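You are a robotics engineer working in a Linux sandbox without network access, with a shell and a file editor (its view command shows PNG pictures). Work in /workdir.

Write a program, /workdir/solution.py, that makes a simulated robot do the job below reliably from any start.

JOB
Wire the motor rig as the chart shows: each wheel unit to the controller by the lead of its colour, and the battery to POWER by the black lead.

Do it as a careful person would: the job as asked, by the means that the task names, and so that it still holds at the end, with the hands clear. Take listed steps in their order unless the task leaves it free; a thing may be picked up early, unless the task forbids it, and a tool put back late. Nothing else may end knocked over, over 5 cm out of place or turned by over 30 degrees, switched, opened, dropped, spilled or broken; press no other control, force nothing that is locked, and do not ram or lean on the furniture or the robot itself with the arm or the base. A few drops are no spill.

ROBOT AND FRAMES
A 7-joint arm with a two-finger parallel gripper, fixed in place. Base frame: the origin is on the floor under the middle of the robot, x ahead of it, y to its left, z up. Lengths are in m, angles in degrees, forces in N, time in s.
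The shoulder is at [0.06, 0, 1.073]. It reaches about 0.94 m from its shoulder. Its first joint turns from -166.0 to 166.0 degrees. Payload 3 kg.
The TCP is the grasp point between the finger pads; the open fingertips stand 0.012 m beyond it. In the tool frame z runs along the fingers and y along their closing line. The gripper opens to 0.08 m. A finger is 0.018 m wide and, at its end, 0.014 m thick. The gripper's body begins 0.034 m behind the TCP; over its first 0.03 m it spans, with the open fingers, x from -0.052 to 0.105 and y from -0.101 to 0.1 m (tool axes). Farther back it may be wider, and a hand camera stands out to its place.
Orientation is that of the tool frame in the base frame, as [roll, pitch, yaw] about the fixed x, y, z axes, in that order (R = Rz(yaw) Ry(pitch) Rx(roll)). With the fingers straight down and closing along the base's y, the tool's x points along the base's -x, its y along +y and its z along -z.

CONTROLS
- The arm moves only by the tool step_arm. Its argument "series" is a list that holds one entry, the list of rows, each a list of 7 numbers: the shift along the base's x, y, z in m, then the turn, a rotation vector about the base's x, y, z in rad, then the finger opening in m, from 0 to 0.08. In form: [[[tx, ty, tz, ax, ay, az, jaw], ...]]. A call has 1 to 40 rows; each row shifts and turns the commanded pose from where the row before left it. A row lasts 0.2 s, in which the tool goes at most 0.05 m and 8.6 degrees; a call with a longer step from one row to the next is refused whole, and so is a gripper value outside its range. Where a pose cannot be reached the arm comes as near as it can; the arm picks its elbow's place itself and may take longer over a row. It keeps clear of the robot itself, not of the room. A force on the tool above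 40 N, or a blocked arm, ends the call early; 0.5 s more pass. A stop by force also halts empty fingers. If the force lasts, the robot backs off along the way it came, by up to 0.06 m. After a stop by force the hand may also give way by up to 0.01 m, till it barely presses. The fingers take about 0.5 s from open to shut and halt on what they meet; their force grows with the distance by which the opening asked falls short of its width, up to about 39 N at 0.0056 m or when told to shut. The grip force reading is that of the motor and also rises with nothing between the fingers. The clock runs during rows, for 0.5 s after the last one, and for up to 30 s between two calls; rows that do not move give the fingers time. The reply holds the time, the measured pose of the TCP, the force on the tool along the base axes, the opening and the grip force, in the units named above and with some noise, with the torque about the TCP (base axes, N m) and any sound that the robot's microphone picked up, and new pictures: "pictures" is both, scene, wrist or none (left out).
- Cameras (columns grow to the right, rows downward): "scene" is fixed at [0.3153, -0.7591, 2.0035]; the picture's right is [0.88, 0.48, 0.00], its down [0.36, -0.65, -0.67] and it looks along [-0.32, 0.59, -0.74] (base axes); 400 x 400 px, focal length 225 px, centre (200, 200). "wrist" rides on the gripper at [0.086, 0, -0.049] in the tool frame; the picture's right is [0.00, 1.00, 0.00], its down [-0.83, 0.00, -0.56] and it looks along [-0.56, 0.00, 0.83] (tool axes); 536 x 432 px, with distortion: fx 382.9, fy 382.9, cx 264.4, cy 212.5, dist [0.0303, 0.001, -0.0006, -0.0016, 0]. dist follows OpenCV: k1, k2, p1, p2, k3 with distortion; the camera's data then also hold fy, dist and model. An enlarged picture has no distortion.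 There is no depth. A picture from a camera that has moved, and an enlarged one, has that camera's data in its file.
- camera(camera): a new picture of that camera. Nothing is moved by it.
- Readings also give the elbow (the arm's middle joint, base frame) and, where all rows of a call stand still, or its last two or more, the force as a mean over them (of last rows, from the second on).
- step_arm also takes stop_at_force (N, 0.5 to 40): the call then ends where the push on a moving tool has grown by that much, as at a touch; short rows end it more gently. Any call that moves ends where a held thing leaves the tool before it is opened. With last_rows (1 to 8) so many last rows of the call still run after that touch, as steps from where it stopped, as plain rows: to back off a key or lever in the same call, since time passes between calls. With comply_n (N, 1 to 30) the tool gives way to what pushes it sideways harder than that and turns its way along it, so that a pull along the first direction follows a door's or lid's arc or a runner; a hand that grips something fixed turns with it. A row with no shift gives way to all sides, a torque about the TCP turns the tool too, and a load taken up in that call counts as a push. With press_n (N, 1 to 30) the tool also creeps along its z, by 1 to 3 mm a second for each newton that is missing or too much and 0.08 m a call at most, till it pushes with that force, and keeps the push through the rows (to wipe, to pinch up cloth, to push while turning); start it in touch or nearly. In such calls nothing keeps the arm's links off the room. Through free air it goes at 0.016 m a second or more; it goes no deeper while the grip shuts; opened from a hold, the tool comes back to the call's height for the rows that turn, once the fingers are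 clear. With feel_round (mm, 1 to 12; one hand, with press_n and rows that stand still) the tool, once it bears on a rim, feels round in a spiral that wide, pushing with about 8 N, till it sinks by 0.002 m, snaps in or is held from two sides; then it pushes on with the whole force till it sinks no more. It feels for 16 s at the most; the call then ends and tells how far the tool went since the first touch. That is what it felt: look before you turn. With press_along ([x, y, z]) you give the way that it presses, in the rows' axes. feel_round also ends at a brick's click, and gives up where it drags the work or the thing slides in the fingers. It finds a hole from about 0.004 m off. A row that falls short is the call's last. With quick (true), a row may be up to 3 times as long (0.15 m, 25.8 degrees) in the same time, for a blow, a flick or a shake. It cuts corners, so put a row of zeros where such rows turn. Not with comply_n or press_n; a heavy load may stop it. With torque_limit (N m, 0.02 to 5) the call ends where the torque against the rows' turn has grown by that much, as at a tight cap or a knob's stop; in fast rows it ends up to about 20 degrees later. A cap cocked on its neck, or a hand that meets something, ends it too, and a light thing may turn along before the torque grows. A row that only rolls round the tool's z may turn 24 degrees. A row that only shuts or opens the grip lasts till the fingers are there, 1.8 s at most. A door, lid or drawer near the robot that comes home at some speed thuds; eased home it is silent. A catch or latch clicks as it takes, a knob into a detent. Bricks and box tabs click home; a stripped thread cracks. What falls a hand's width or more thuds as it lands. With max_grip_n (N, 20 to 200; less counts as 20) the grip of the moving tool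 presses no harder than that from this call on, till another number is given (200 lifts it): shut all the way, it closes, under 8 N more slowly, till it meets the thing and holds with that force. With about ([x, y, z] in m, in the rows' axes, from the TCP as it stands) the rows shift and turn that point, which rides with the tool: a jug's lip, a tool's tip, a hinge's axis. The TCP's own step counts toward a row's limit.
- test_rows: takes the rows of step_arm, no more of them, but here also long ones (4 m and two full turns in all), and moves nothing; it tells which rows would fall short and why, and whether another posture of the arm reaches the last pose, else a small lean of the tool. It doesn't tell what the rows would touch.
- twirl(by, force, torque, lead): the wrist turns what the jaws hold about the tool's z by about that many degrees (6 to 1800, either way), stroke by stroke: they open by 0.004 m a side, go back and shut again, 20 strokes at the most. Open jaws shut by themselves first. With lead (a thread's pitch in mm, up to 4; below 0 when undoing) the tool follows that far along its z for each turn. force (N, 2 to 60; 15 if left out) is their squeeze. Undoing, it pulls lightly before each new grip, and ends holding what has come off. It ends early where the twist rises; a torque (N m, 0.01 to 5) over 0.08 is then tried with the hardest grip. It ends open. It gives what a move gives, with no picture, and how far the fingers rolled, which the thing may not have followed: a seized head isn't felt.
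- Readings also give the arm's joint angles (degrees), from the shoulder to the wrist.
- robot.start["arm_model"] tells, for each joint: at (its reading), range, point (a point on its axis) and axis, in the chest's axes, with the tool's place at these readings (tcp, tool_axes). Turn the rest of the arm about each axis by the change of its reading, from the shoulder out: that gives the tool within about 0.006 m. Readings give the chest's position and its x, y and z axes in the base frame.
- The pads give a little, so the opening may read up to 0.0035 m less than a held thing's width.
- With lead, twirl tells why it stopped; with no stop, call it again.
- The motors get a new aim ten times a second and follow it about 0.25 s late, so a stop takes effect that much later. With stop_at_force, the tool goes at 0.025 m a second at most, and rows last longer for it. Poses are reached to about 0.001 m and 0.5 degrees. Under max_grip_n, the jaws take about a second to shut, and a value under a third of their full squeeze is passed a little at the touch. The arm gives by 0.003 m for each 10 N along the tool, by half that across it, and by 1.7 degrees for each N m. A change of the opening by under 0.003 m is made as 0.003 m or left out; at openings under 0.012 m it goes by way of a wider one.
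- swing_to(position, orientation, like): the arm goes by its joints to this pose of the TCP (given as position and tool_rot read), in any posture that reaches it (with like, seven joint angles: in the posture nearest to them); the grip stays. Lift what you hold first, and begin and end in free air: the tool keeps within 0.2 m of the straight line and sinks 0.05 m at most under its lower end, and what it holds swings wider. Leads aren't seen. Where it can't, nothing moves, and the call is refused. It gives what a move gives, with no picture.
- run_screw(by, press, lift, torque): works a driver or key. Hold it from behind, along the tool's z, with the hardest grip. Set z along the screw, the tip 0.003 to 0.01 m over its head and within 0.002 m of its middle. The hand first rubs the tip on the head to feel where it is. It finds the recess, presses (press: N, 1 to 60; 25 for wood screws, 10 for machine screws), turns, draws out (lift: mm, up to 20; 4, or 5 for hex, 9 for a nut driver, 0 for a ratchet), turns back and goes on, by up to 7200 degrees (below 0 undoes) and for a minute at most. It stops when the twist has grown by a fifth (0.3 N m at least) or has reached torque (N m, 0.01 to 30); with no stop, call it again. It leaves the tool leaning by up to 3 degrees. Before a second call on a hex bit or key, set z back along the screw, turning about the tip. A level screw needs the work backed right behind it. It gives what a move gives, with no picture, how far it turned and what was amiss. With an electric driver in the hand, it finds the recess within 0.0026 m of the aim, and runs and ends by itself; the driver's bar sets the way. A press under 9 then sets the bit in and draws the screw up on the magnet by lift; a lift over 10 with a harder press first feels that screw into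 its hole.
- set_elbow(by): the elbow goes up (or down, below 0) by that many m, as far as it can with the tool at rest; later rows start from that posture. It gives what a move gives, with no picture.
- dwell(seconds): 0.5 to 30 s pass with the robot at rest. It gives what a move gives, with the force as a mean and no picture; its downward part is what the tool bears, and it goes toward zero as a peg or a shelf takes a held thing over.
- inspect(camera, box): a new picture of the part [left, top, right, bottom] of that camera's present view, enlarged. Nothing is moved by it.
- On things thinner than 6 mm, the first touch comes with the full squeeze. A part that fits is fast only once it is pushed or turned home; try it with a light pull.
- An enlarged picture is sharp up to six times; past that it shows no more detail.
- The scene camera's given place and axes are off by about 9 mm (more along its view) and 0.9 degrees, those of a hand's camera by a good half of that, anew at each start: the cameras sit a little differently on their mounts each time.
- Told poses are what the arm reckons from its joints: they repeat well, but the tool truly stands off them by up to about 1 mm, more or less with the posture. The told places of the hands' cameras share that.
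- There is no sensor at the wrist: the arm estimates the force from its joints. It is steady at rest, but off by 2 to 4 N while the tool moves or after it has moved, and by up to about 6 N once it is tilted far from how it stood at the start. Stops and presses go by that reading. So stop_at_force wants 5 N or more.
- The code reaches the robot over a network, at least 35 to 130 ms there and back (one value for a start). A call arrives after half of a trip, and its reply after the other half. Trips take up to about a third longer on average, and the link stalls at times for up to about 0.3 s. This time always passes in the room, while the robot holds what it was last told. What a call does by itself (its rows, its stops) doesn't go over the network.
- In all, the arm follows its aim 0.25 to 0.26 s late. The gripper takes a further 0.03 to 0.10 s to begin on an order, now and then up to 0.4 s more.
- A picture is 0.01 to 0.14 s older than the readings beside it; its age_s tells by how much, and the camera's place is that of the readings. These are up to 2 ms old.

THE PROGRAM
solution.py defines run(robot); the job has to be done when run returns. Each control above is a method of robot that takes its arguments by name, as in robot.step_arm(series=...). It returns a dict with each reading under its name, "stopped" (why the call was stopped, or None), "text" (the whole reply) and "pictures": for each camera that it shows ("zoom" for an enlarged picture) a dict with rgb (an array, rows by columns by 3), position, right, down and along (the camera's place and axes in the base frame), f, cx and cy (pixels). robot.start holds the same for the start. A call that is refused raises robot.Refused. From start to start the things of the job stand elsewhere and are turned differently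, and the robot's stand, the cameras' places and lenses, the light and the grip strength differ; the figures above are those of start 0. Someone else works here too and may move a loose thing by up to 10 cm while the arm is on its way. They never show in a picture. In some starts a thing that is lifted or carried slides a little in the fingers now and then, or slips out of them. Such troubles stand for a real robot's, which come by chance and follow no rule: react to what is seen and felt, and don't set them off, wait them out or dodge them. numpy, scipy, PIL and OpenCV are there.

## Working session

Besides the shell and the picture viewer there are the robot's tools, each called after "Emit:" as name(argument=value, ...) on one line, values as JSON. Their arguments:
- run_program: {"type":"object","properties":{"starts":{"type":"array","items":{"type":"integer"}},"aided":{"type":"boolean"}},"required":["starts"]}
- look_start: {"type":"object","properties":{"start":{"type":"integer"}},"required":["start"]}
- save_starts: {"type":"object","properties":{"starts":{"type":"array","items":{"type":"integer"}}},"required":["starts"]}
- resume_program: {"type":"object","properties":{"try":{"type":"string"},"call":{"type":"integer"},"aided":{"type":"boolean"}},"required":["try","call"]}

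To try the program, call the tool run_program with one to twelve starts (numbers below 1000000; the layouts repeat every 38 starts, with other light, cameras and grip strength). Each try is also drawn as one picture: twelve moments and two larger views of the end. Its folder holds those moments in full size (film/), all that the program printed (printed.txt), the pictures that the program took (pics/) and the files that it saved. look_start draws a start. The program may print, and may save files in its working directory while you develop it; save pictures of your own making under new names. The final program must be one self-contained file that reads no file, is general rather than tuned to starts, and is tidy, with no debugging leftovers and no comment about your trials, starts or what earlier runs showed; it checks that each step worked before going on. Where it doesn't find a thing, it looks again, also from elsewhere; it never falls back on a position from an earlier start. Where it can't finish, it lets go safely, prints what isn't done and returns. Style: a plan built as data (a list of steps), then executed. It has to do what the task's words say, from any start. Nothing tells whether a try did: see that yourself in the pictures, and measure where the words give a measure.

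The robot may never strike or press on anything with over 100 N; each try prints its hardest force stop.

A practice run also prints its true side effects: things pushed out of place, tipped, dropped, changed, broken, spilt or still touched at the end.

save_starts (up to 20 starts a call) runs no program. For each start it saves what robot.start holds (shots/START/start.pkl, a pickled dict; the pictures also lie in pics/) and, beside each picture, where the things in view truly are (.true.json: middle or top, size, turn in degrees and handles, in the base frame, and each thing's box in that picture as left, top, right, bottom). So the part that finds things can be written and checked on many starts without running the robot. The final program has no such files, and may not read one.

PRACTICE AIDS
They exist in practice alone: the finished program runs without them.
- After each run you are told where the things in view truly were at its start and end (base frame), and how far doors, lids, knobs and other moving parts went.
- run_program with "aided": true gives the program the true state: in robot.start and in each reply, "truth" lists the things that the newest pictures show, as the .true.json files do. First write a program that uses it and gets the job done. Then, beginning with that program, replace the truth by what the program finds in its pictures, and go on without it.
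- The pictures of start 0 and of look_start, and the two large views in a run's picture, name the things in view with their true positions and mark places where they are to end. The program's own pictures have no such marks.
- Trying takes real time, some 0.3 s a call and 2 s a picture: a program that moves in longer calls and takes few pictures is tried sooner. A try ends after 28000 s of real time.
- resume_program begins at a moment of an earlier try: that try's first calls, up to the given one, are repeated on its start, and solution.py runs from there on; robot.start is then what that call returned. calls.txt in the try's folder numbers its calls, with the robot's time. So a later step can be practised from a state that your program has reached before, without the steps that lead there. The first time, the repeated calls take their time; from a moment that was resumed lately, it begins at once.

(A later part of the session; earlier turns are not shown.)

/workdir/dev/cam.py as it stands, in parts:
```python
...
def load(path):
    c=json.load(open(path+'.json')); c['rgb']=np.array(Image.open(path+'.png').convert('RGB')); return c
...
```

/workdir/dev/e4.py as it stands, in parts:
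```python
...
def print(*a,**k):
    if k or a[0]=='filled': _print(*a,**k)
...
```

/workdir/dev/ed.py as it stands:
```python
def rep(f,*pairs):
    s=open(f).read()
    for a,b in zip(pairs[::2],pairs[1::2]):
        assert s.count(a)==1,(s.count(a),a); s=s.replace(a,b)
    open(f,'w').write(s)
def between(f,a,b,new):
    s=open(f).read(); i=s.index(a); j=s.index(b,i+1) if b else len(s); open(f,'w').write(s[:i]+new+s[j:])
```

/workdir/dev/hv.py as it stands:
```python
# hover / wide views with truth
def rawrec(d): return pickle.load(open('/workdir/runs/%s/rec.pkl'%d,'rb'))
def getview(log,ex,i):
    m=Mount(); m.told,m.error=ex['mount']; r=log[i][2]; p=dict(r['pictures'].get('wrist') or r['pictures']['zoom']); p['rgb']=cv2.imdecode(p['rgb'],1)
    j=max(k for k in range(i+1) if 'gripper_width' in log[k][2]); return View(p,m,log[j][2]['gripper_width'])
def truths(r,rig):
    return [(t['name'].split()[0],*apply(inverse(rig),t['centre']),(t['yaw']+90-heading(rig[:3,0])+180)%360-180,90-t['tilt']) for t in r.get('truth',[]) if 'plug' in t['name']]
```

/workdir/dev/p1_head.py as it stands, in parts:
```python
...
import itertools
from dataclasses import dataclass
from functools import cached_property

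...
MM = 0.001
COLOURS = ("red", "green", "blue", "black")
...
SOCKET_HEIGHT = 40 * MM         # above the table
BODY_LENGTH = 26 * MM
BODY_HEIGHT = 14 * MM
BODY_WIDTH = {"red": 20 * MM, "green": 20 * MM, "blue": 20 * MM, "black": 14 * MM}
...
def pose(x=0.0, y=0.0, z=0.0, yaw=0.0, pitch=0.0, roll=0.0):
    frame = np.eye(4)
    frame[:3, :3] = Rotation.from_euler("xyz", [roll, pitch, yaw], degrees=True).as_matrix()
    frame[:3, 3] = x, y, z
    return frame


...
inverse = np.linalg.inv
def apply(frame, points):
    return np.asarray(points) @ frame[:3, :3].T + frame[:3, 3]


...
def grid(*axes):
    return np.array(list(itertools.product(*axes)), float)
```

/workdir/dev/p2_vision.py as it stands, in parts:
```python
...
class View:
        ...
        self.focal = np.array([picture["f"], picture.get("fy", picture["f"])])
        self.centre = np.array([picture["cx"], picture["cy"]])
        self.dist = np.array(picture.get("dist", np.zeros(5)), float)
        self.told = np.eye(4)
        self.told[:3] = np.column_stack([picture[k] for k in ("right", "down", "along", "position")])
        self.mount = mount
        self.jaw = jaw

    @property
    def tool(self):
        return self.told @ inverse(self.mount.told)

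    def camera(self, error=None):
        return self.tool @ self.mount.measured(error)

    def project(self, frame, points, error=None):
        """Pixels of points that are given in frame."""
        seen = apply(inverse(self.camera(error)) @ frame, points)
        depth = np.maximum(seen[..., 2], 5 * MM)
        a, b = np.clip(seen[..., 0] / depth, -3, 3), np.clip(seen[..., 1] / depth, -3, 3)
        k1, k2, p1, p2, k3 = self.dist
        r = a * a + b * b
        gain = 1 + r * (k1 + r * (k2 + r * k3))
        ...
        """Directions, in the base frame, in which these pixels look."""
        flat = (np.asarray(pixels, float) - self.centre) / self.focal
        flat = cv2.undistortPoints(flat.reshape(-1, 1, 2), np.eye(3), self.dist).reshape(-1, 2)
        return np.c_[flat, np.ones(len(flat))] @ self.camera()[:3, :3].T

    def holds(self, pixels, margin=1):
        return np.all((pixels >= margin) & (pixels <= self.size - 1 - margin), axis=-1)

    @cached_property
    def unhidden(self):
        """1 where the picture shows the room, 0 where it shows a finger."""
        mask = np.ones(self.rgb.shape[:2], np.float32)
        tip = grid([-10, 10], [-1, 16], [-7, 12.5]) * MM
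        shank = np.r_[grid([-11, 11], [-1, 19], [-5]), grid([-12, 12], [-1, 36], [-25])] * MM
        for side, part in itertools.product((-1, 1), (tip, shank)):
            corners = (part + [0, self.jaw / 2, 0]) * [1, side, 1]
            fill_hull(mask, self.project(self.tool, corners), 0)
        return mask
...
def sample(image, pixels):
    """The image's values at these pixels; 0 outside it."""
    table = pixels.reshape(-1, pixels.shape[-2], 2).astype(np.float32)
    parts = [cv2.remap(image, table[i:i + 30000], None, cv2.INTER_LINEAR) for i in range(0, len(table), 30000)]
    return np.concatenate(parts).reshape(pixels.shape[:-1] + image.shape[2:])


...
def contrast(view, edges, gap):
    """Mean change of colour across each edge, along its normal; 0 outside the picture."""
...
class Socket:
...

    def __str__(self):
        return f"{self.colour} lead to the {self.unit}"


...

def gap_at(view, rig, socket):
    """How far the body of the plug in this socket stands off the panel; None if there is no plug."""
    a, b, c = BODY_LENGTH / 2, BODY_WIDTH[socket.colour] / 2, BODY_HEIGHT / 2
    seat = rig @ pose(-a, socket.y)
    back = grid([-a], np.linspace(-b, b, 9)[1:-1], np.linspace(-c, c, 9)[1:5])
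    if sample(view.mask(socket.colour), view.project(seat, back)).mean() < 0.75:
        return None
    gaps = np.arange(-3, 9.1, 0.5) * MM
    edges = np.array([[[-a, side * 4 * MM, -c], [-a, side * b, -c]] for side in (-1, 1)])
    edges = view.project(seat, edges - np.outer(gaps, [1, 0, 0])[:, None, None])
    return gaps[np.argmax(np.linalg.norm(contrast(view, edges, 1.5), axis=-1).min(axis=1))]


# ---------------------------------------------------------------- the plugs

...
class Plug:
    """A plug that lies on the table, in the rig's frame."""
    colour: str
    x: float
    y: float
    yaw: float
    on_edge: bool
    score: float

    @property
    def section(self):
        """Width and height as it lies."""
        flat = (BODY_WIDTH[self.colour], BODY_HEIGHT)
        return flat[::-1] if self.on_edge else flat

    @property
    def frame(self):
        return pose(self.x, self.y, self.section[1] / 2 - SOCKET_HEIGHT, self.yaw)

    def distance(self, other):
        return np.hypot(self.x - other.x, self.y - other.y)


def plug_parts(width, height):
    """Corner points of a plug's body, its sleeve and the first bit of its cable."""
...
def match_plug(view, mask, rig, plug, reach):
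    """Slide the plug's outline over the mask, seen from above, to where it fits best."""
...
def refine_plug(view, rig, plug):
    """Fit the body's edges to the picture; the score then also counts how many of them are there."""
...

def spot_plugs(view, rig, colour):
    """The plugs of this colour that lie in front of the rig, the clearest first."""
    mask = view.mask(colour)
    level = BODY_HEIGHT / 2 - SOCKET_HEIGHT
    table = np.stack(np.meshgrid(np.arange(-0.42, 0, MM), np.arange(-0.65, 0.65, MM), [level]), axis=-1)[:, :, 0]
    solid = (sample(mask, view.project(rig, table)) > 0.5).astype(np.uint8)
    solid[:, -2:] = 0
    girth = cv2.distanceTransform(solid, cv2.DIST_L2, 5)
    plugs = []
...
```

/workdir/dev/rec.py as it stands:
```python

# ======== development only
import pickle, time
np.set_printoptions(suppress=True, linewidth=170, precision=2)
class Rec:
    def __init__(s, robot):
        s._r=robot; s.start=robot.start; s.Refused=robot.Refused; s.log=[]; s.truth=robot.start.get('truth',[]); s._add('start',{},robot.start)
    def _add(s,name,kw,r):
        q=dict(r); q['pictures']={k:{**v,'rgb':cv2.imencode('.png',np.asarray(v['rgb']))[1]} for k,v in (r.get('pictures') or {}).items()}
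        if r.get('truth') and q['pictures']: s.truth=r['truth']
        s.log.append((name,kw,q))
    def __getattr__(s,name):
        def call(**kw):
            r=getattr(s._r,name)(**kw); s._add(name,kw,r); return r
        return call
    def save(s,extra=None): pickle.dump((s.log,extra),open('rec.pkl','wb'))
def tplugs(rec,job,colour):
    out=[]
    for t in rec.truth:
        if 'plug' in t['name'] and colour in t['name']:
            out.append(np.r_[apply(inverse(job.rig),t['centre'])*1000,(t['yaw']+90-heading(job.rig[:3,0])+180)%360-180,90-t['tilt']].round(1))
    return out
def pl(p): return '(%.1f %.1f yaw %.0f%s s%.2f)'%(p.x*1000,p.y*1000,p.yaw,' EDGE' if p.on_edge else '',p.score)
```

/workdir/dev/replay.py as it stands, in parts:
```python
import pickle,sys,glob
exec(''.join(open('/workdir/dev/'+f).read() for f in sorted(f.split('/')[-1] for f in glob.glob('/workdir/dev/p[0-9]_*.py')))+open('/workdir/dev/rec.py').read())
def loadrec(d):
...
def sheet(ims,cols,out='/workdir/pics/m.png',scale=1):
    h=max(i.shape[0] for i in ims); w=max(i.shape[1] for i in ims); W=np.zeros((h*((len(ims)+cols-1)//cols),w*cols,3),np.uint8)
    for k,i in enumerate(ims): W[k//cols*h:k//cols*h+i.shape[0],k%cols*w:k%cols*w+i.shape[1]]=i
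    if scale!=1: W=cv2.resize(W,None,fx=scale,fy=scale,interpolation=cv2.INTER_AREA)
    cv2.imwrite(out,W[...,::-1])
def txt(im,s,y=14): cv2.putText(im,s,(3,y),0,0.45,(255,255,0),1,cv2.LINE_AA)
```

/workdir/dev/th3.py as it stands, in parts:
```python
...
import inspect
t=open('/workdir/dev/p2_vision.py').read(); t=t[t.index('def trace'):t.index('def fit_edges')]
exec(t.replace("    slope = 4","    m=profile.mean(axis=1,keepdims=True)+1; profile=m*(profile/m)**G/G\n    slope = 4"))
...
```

View /workdir/pics/m.png

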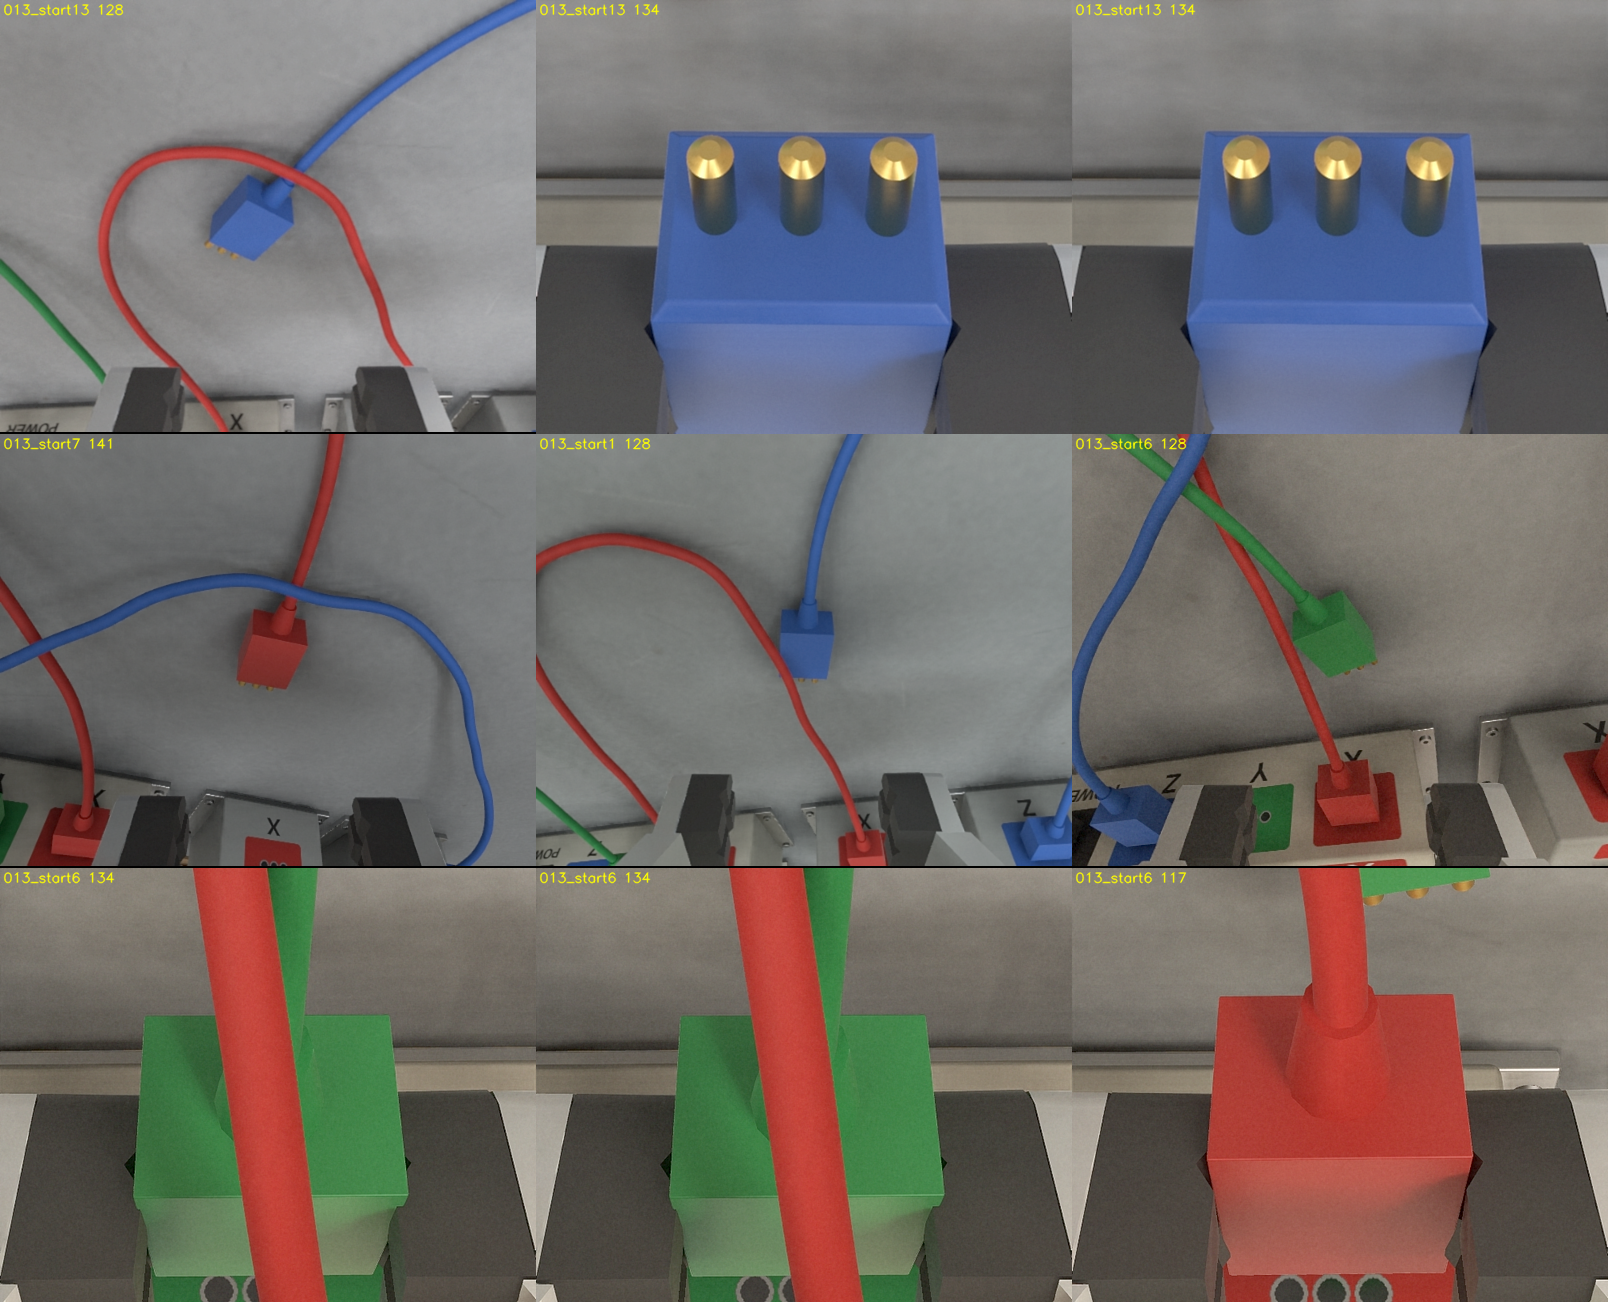

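```bash
cd /workdir/dev && python3 - <<'E'
import pickle,glob,collections
C=collections.Counter()
for f in glob.glob('../runs/01[23]*/rec.pkl'):
    log,ex=pickle.load(open(f,'rb'))
    for n,k,r in log:
        if 'heard' in r: C[repr(r['heard'])]+=1
print(C); print(log[5][2].keys()); print([r.keys() for n,k,r in log if n=='inspect'][0]); print([r['text'] for n,k,r in log if 'heard' in r][0])
E
python3 - <<'E'
import os; os.chdir('/workdir/dev'); exec(open('ed.py').read())
rep('p2_vision.py','''    @cached_property
    def balanced(self):''','''    def other_leads(self, colour):
        return np.max([self.mask(other) for other in COLOURS if other != colour], axis=0)

    @cached_property
    def balanced(self):''')
between('p2_vision.py','def spot_plugs',None,'''def cable_share(view, mask, frame):
    """How much of a cable shows behind the plug that is at frame."""
    fan = grid(np.arange(2, 21, 2), np.linspace(-0.5, 0.5, 7))
    points = np.c_[-21 - fan[:, 0], fan[:, 0] * fan[:, 1], -0.2 * fan[:, 0]] * MM
    return sample(mask, view.project(frame, points)).reshape(-1, 7).max(axis=1).mean()


def fit_plug(view, mask, rig, guess):
    """The plug near guess that fits the picture best, either way round."""
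    def matched(plug, turns, reach):
        return max((match_plug(view, mask, rig, replace(plug, yaw=plug.yaw + turn), reach) for turn in turns),
                   key=lambda fit: fit.score)

    rough = matched(guess, range(0, 360, 15), 10 * MM)
    for way in (0, 180):
        plug = matched(matched(rough, range(way - 16, way + 17, 4), 4 * MM), range(-3, 4), 2 * MM)
        if plug.score > 0.45:
            plug = refine_plug(view, rig, plug)
            yield replace(plug, score=plug.score - 0.2 * (1 - cable_share(view, mask, rig @ plug.frame)))


def spot_plugs(view, rig, colour):
    """The plugs of this colour that lie in front of the rig, the clearest first."""
    mask = np.maximum(view.mask(colour), 0.4 * view.other_leads(colour))    # other leads may hide a part
    level = BODY_HEIGHT / 2 - SOCKET_HEIGHT
    table = np.stack(np.meshgrid(np.arange(-0.42, 0, MM), np.arange(-0.65, 0.65, MM), [level]), axis=-1)[:, :, 0]
    flat = sample(mask, view.project(rig, table))
    bridged = cv2.morphologyEx((flat > 0.5).astype(np.uint8), cv2.MORPH_CLOSE, np.ones((9, 9), np.uint8))
    solid = bridged * (flat > 0.3)
    solid[:, -2:] = 0
    girth = cv2.distanceTransform(solid, cv2.DIST_L2, 5)
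    plugs = []
    for _ in range(8):
        peak = np.unravel_index(np.argmax(girth), girth.shape)
        if girth[peak] < 5.5:
            break
        if girth[peak] > 22:
            labels, _ = ndimage.label(girth > 4)
            girth[labels == labels[peak]] = 0
            continue
        cv2.circle(girth, (int(peak[1]), int(peak[0])), 17, 0, -1)
        x, y, _ = table[peak]
        for on_edge in (False,) if colour == "black" else (False, True):
            for plug in fit_plug(view, mask, rig, Plug(colour, x, y, on_edge=on_edge)):
                corners = view.project(rig @ plug.frame, np.concatenate(plug_parts(*plug.section)[:2]))
                if plug.score > 0.58 and plug.x < -8 * MM and sample(view.unhidden, corners).min() > 0.5:
                    plugs.append(plug)
    plugs.sort(key=lambda plug: -plug.score)
    return [p for i, p in enumerate(plugs) if all(p.distance(q) > 12 * MM for q in plugs[:i])]


''')
rep('p2_vision.py','''    yaw: float
    on_edge: bool
    score: float
''','''    yaw: float = 0.0
    on_edge: bool = False
    score: float = 0.0
''')
rep('p1_head.py','from dataclasses import dataclass','from dataclasses import dataclass, replace','from functools import cached_property','from functools import cached_property, lru_cache, partial')
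E
cat > t3.py <<'E'
# re-detect plugs in the logged views; print differences from the log
exec(open('/workdir/dev/replay.py').read()); exec(open('/workdir/dev/hv.py').read())
import re,time
from multiprocessing import Pool
def one(d):
    cv2.setNumThreads(1)
    log,ex=rawrec(d); out=[]; T=[]; S=[]
    for l in open('/workdir/runs/%s/log.txt'%d):
        m=re.match(r'\[(\d+)\]   saw (\w+)(.*)',l)
        if not m or int(m[1])<9: continue
        i=int(m[1]); old=[tuple(map(float,x)) for x in re.findall(r'\((\S+) (\S+) yaw (\S+)[^s]* s(\S+)\)',m[3])]
        t=time.time(); new=spot_plugs(getview(log,ex,i),ex['rig'],m[2]); T.append(time.time()-t); S+=[p.score for p in new[:1]]
        if len(new)!=len(old) or any(p.on_edge or min(abs(p.x*1000-o[0])+abs(p.y*1000-o[1])+abs(p.yaw-o[2])/3 for o in old)>1.5 for p in new): out.append('%s %d %s old %s new %s'%(d,i,m[2],m[3],''.join(map(pl,new))))
    return '\n'.join(out+['%s time %.1f minscore %.2f'%(d,np.mean(T),min(S))])
print('\n'.join(Pool(6).map(one,[p.split('/')[-1] for p in sorted(glob.glob('/workdir/runs/'+sys.argv[1]))])))
E
nproc; OMP_NUM_THREADS=1 python3 t3.py '013*'
```

```text
Counter({"'snap'": 86, "'pop'": 2, "'thud'": 1})
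dict_keys(['stopped', 'text', 'time_s', 'position', 'tool_rot', 'contact_force', 'mean force', 'torque', 'gripper_width', 'grasp_force', 'joint angles', 'elbow', "joints allow a turn about the tool's z of", 'chest position', 'chest axes', 'truth', 'pictures'])
dict_keys(['stopped', 'text', '2.95 times; it has an f, cx and cy of its own', 'truth', 'pictures'])
time_s: 51.9
position: [0.6047, 0.3718, 0.7903]
tool_rot: [179.6, 11.5, -135.0]
contact_force: [-8.1, -5.1, 1.3]
mean force: [-8.16, -5.17, 1.28]
torque: [0.23, -0.1, -0.07]
gripper_width: 0.0129
grasp_force: 40.2
joint angles: [37.1, 39.8, -2.5, 109.2, 11.5, 20.1, -20.2]
elbow: [0.2739, 0.157, 1.2629]
joints allow a turn about the tool's z of: [170.0, -230.0]
chest position: [-0.0002, -0.0, 1.0728]
chest axes: [[1.0, 0.0, 0.0002], [0.0, 1.0, 0.0001], [-0.0002, -0.0001, 1.0]]
heard: snap
2
013_start1 time 5.8 minscore 0.88
013_start13 128 blue old  (-180.3 92.8 yaw 142 s0.89) [-179.3   92.7  -33.2  -38.1    0. ] new (-179.5 92.2 yaw -38 s0.87)
013_start13 time 3.8 minscore 0.62
013_start2 time 5.0 minscore 0.74
013_start3 time 4.3 minscore 0.92
013_start4 time 5.9 minscore 0.95
013_start5 time 4.6 minscore 0.93
013_start6 time 3.2 minscore 0.81
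013_start7 141 red old  (-130.9 119.2 yaw -173 s0.93) [-130.2  120.   -33.1    7.     0. ] [-12.8  71.9  -0.1  -0.    0. ] new (-129.9 119.4 yaw 7 s0.92)
013_start7 time 3.3 minscore 0.80
```

```bash
cd /workdir/dev && python3 - <<'E'
exec(open('ed.py').read())
between('p2_vision.py','def gap_at','# ---------------------------------------------------------------- the plugs','''def gap_at(view, rig, socket):
    """How far the body of the plug in this socket stands off the panel; None if there is no plug."""
    a, b, c = BODY_LENGTH / 2, BODY_WIDTH[socket.colour] / 2, BODY_HEIGHT / 2
    seat = rig @ socket.seat
    back = grid([-a], np.linspace(-b, b, 9)[1:-1], np.linspace(-c, c, 9)[1:5])
    if sample(view.mask(socket.colour), view.project(seat, back)).mean() < 0.6:
        return None
    gaps = np.arange(-2, 9.1, 0.25) * MM
    half = np.array([[[-a, 5 * MM, -c], [-a, b, -c]], [[-a, 0, c], [-a, b, c]], [[-a, b, -c], [-a, b, 0]]])
    edges = view.project(seat, np.r_[half, half * [1, -1, 1]] - np.outer(gaps, [1, 0, 0])[:, None, None])
    return gaps[np.argmax(np.sqrt(np.linalg.norm(contrast(view, edges, 1), axis=-1)).sum(axis=1))]


''')
rep('p2_vision.py','''    def __str__(self):
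        return f"{self.colour} lead''','''    @property
    def seat(self):
        """The frame of a plug that is home."""
        return pose(-BODY_LENGTH / 2, self.y)

    def __str__(self):
        return f"{self.colour} lead''')
E
cat > t4.py <<'E'
exec(open('/workdir/dev/replay.py').read()); exec(open('/workdir/dev/hv.py').read())
ims=[]
for d in [p.split('/')[-1] for p in sorted(glob.glob('/workdir/runs/'+sys.argv[1]))]:
    log,ex=rawrec(d); rig=ex['rig']; W=[i for i,(n,k,r) in enumerate(log) if 'wrist' in r['pictures'] and abs(r['position'][2]-rig[2,3]-0.085)<0.02]
    for name,idx in (('empty',W[:4]),('end',W[-4:])):
        V=[getview(log,ex,i) for i in idx]; out=[]
        for c,u,y in ex['ys']:
            s=Socket(c,u,y); v=min(V,key=lambda v:abs((inverse(rig)@v.tool)[1,3]-y)); g=gap_at(v,rig,s); out.append('-' if g is None else '%.1f'%(g*1000))
            if name=='end' and d[-1] in '136':
                p=v.project(rig@s.seat,[-0.005,0,0]).astype(int); im=cv2.getRectSubPix(v.rgb.astype(np.uint8),(100,100),tuple(map(float,p))); im=cv2.resize((255*(im/255)**0.7).astype(np.uint8),None,fx=2,fy=2); txt(im,out[-1]); ims.append(im)
        print(d,name,*out)
sheet(ims,8)
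E
python3 t4.py '013*'
```

```text
013_start1 empty - - - - - - - -
013_start1 end 0.8 - 1.5 0.0 0.0 0.5 0.5 0.5
013_start13 empty - - - - - - - -
013_start13 end 0.2 -0.2 0.2 0.0 -0.2 0.2 1.8 1.0
013_start2 empty - - - - - - - -
013_start2 end -0.2 0.0 0.2 0.0 1.5 0.2 0.2 -0.2
013_start3 empty - - - - - - - -
013_start3 end -0.2 -0.2 -0.2 -0.2 0.0 0.0 1.5 0.0
013_start4 empty - - - - - - - -
013_start4 end 0.2 -0.5 0.8 1.8 1.5 1.0 0.0 0.5
013_start5 empty - - - - - - - -
013_start5 end 0.0 0.2 0.5 1.5 0.5 0.0 1.2 1.2
013_start6 empty - - - - - - - -
013_start6 end - 1.8 0.2 -0.2 2.0 0.5 0.0 0.0
013_start7 empty - - - - - - - -
013_start7 end 0.2 -0.2 0.0 2.0 0.8 0.5 1.5 1.8
```

View /workdir/pics/m.png

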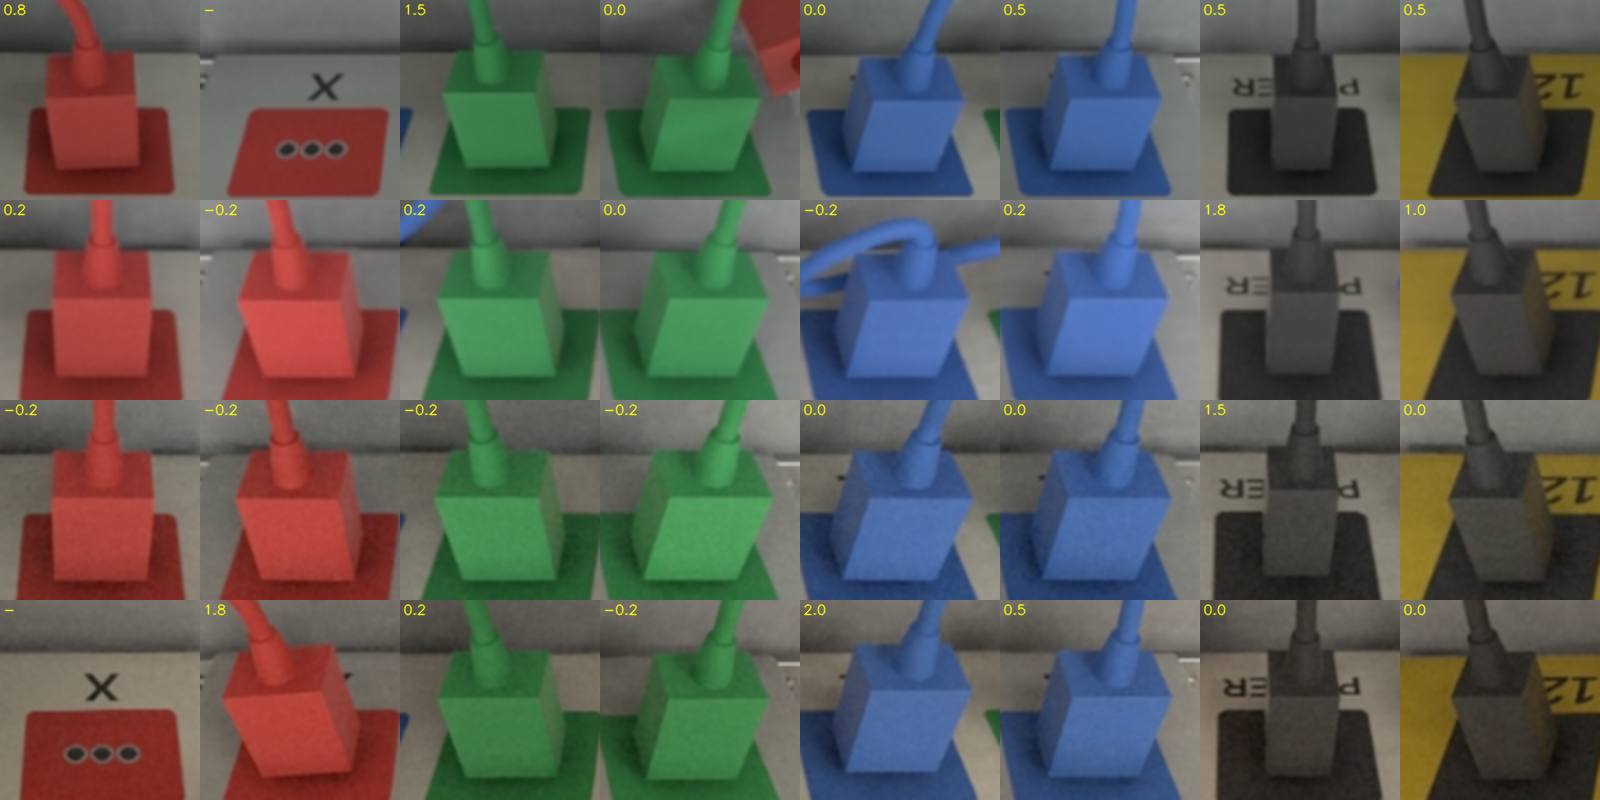

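```bash
cd /workdir/dev && python3 - <<'E'
exec(open('ed.py').read())
between('p2_vision.py','    gaps = np.arange(-2, 9.1','# ---------------------------------------------------------------- the plugs','''    half = np.array([[[-a, 5 * MM, -c], [-a, b, -c]], [[-a, 0, c], [-a, b, c]], [[a - 0.5 * MM, 0, c], [a - 0.5 * MM, b, c]]])
    edges = np.r_[half, half * [1, -1, 1]]
    tried = grid(np.arange(-2, 9.1, 0.25) * MM, np.arange(-2, 5))   # gap, and sag in degrees
    edges = np.array([apply(pose(a - gap, pitch=-sag) @ pose(-a), edges) for gap, sag in tried])
    strength = np.linalg.norm(contrast(view, view.project(seat, edges), 1), axis=-1)
    return tried[np.argmax(np.sqrt(strength).sum(axis=1)), 0]


''')
rep('t4.py',"out.append('-' if g is None else '%.1f'%(g*1000))","b=BODY_WIDTH[c]/2; out.append(('-' if g is None else '%.1f'%(g*1000))+'(%.0f)'%(100*sample(v.mask(c),v.project(rig@s.seat,grid([-0.013],np.linspace(-b,b,9)[1:-1],np.linspace(-.007,.007,9)[1:5]))).mean()))")
E
python3 t4.py '01[23]*'
```

```text
Traceback (most recent call last):
  File "/workdir/dev/t4.py", line 6, in <module>
    V=[getview(log,ex,i) for i in idx]; out=[]
       ~~~~~~~^^^^^^^^^^
  File "<string>", line 4, in getview
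KeyError: 'mount'
```

```bash
cd /workdir/dev && python3 t4.py '013*'
```

```text
013_start1 empty -(0) -(0) -(0) -(0) -(0) -(0) -(1) -(0)
013_start1 end 1.0(98) -(0) 1.0(100) 0.5(100) 0.5(100) 0.5(100) 0.5(100) 0.5(100)
013_start13 empty -(0) -(0) -(0) -(0) -(0) -(0) -(0) -(0)
013_start13 end 0.5(100) 0.5(100) 0.8(100) 0.5(100) 0.8(100) 0.2(100) 1.0(100) 1.2(100)
013_start2 empty -(0) -(0) -(0) -(0) -(0) -(0) -(25) -(8)
013_start2 end 0.2(100) 0.5(100) 0.2(100) 0.0(100) 1.0(100) 0.8(100) 0.2(100) 0.5(100)
013_start3 empty -(0) -(0) -(0) -(0) -(0) -(0) -(0) -(0)
013_start3 end -0.2(100) 0.5(100) -0.2(100) 0.5(100) 0.0(100) 0.2(100) 1.0(100) 0.0(100)
013_start4 empty -(0) -(0) -(0) -(0) -(0) -(0) -(23) -(17)
013_start4 end 0.8(100) -0.5(100) 1.5(100) 2.0(100) 1.5(100) 1.0(100) 0.2(100) 0.8(100)
013_start5 empty -(0) -(0) -(0) -(0) -(0) -(0) -(0) -(1)
013_start5 end 0.0(100) 0.2(100) 0.5(100) 1.5(100) 1.0(100) 0.2(100) 0.8(100) 0.8(100)
013_start6 empty -(0) -(0) -(0) -(0) -(0) -(0) -(0) -(0)
013_start6 end -(0) 2.0(100) 0.8(100) -0.2(100) 2.5(100) 0.8(100) 0.5(100) 0.0(100)
013_start7 empty -(0) -(0) -(0) -(0) -(0) -(0) -(10) -(0)
013_start7 end 0.8(100) 1.0(100) 0.8(100) 1.8(100) 0.8(100) 0.5(100) 1.0(100) 1.8(99)
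```

```bash
cd /workdir/dev && cat > t5.py <<'E'
exec(open('/workdir/dev/replay.py').read()); exec(open('/workdir/dev/hv.py').read())
for d in [p.split('/')[-1] for p in sorted(glob.glob('/workdir/runs/'+sys.argv[1]))]:
    log,ex=rawrec(d); rig=ex['rig']; T=[t for n,k,r in log[-6:] for t in truths(r,rig)][::-1]; out=[]
    for c,u,y in ex['ys']:
        t=min([t for t in T if t[0]==c],key=lambda t:abs(t[2]-y)); out.append('%.1f/%.1f/%.0f'%(-t[1]*1000-13.5,t[3]*1000,t[5]))
    print(d,*out)
print([t for t in log[-1][2]['truth'] if 'plug' in t['name']][0]); print({t['name'] for n,k,r in log for t in r.get('truth',[])})
E
python3 t5.py '013*'; sed -n '/77\] CONN/,/93\] CONN/p' ../runs/013_start6/log.txt | cut -c1-120
```

```text
013_start1 -0.1/-0.3/0 -0.1/-0.3/0 -0.0/-1.3/-2 0.3/-0.2/0 0.0/-0.3/1 -0.4/-0.4/0 0.1/-0.3/0 -0.3/-0.1/0
013_start13 0.3/-0.2/0 0.2/-0.2/1 -0.3/-0.1/0 -0.0/-0.0/-1 -0.2/-0.1/0 -0.7/-0.3/0 0.5/-1.1/-2 0.1/0.0/-1
013_start2 0.2/-0.1/0 0.1/-0.1/0 -0.5/-0.0/0 -0.4/0.1/0 0.2/-1.0/-2 -0.7/-0.2/0 -0.4/0.0/0 -0.3/0.2/0
013_start3 -0.3/-0.5/0 -0.5/-0.5/0 -0.2/-0.5/0 -0.5/-0.4/0 -0.1/-0.4/0 -0.7/-0.6/0 0.7/-1.4/-2 0.4/-0.3/0
013_start4 0.2/0.0/0 0.0/0.1/0 1.0/0.0/0 1.2/0.0/0 1.0/0.0/0 0.6/0.1/0 0.4/0.0/1 -0.1/0.0/0
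013_start5 0.8/-0.1/0 0.6/-0.2/0 0.1/-0.1/-1 1.8/-0.1/-1 0.9/-0.1/0 0.5/-0.2/0 0.2/-1.1/-2 0.5/-1.0/-2
013_start6 -0.7/1.7/4 -0.0/0.6/0 -0.7/0.7/0 -0.7/0.8/0 0.0/0.7/0 -0.8/0.5/0 -0.7/0.8/0 -0.6/0.9/-1
013_start7 -0.7/-0.1/0 -0.7/-0.1/0 -0.6/-0.1/0 0.9/-0.2/-1 -0.6/-0.2/0 -0.1/-0.0/-1 -0.6/-0.2/-1 -0.5/-0.3/-1
{'name': 'red motor plug', 'centre': [0.317, 0.664, 0.78], 'size': [0.02, 0.014, 0.045], 'yaw': -45.0, 'tilt': 90, 'foot_top_z': [0.773, 0.787]}
{'black power plug', 'black power lead', 'green motor lead', 'green motor plug', 'blue motor lead', 'red motor lead', 'red motor plug', 'wiring chart', 'blue motor plug'}
[77] CONNECT blue lead to the controller
[78]   saw blue (-42.3 204.5 yaw 1 s0.96) [-12.7 275.9   0.5  -0.    0. ] [-41.7 204.5 -32.4   1.    0. ]
[82]   picked None 0.0191 33.3 [  1.58   0.   -10.26  -0.     0.     0.  ]
[84]   hold [  2.34   0.05 -10.43  -0.12  -0.03   0.1 ] err [-1.29 -0.   -0.74] -0.1 yaw -1.0
[87]        [-1.1 -0.5 -0.8] F [1.6 1.1 0.8] 
[88]        [2.3 0.2 0.1] F [-4.3  1.5  1.7] 
[89]        [3.9 0.3 0.1] F [-9.2  0.1  2.6] 
[90]        [7.4 0.2 0. ] F [-8.7  0.8  3.7] snap
[91]        [7.5 0.3 0.1] F [-3.   0.2  2.4] 
[93] CONNECT red lead to the wheel unit
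```

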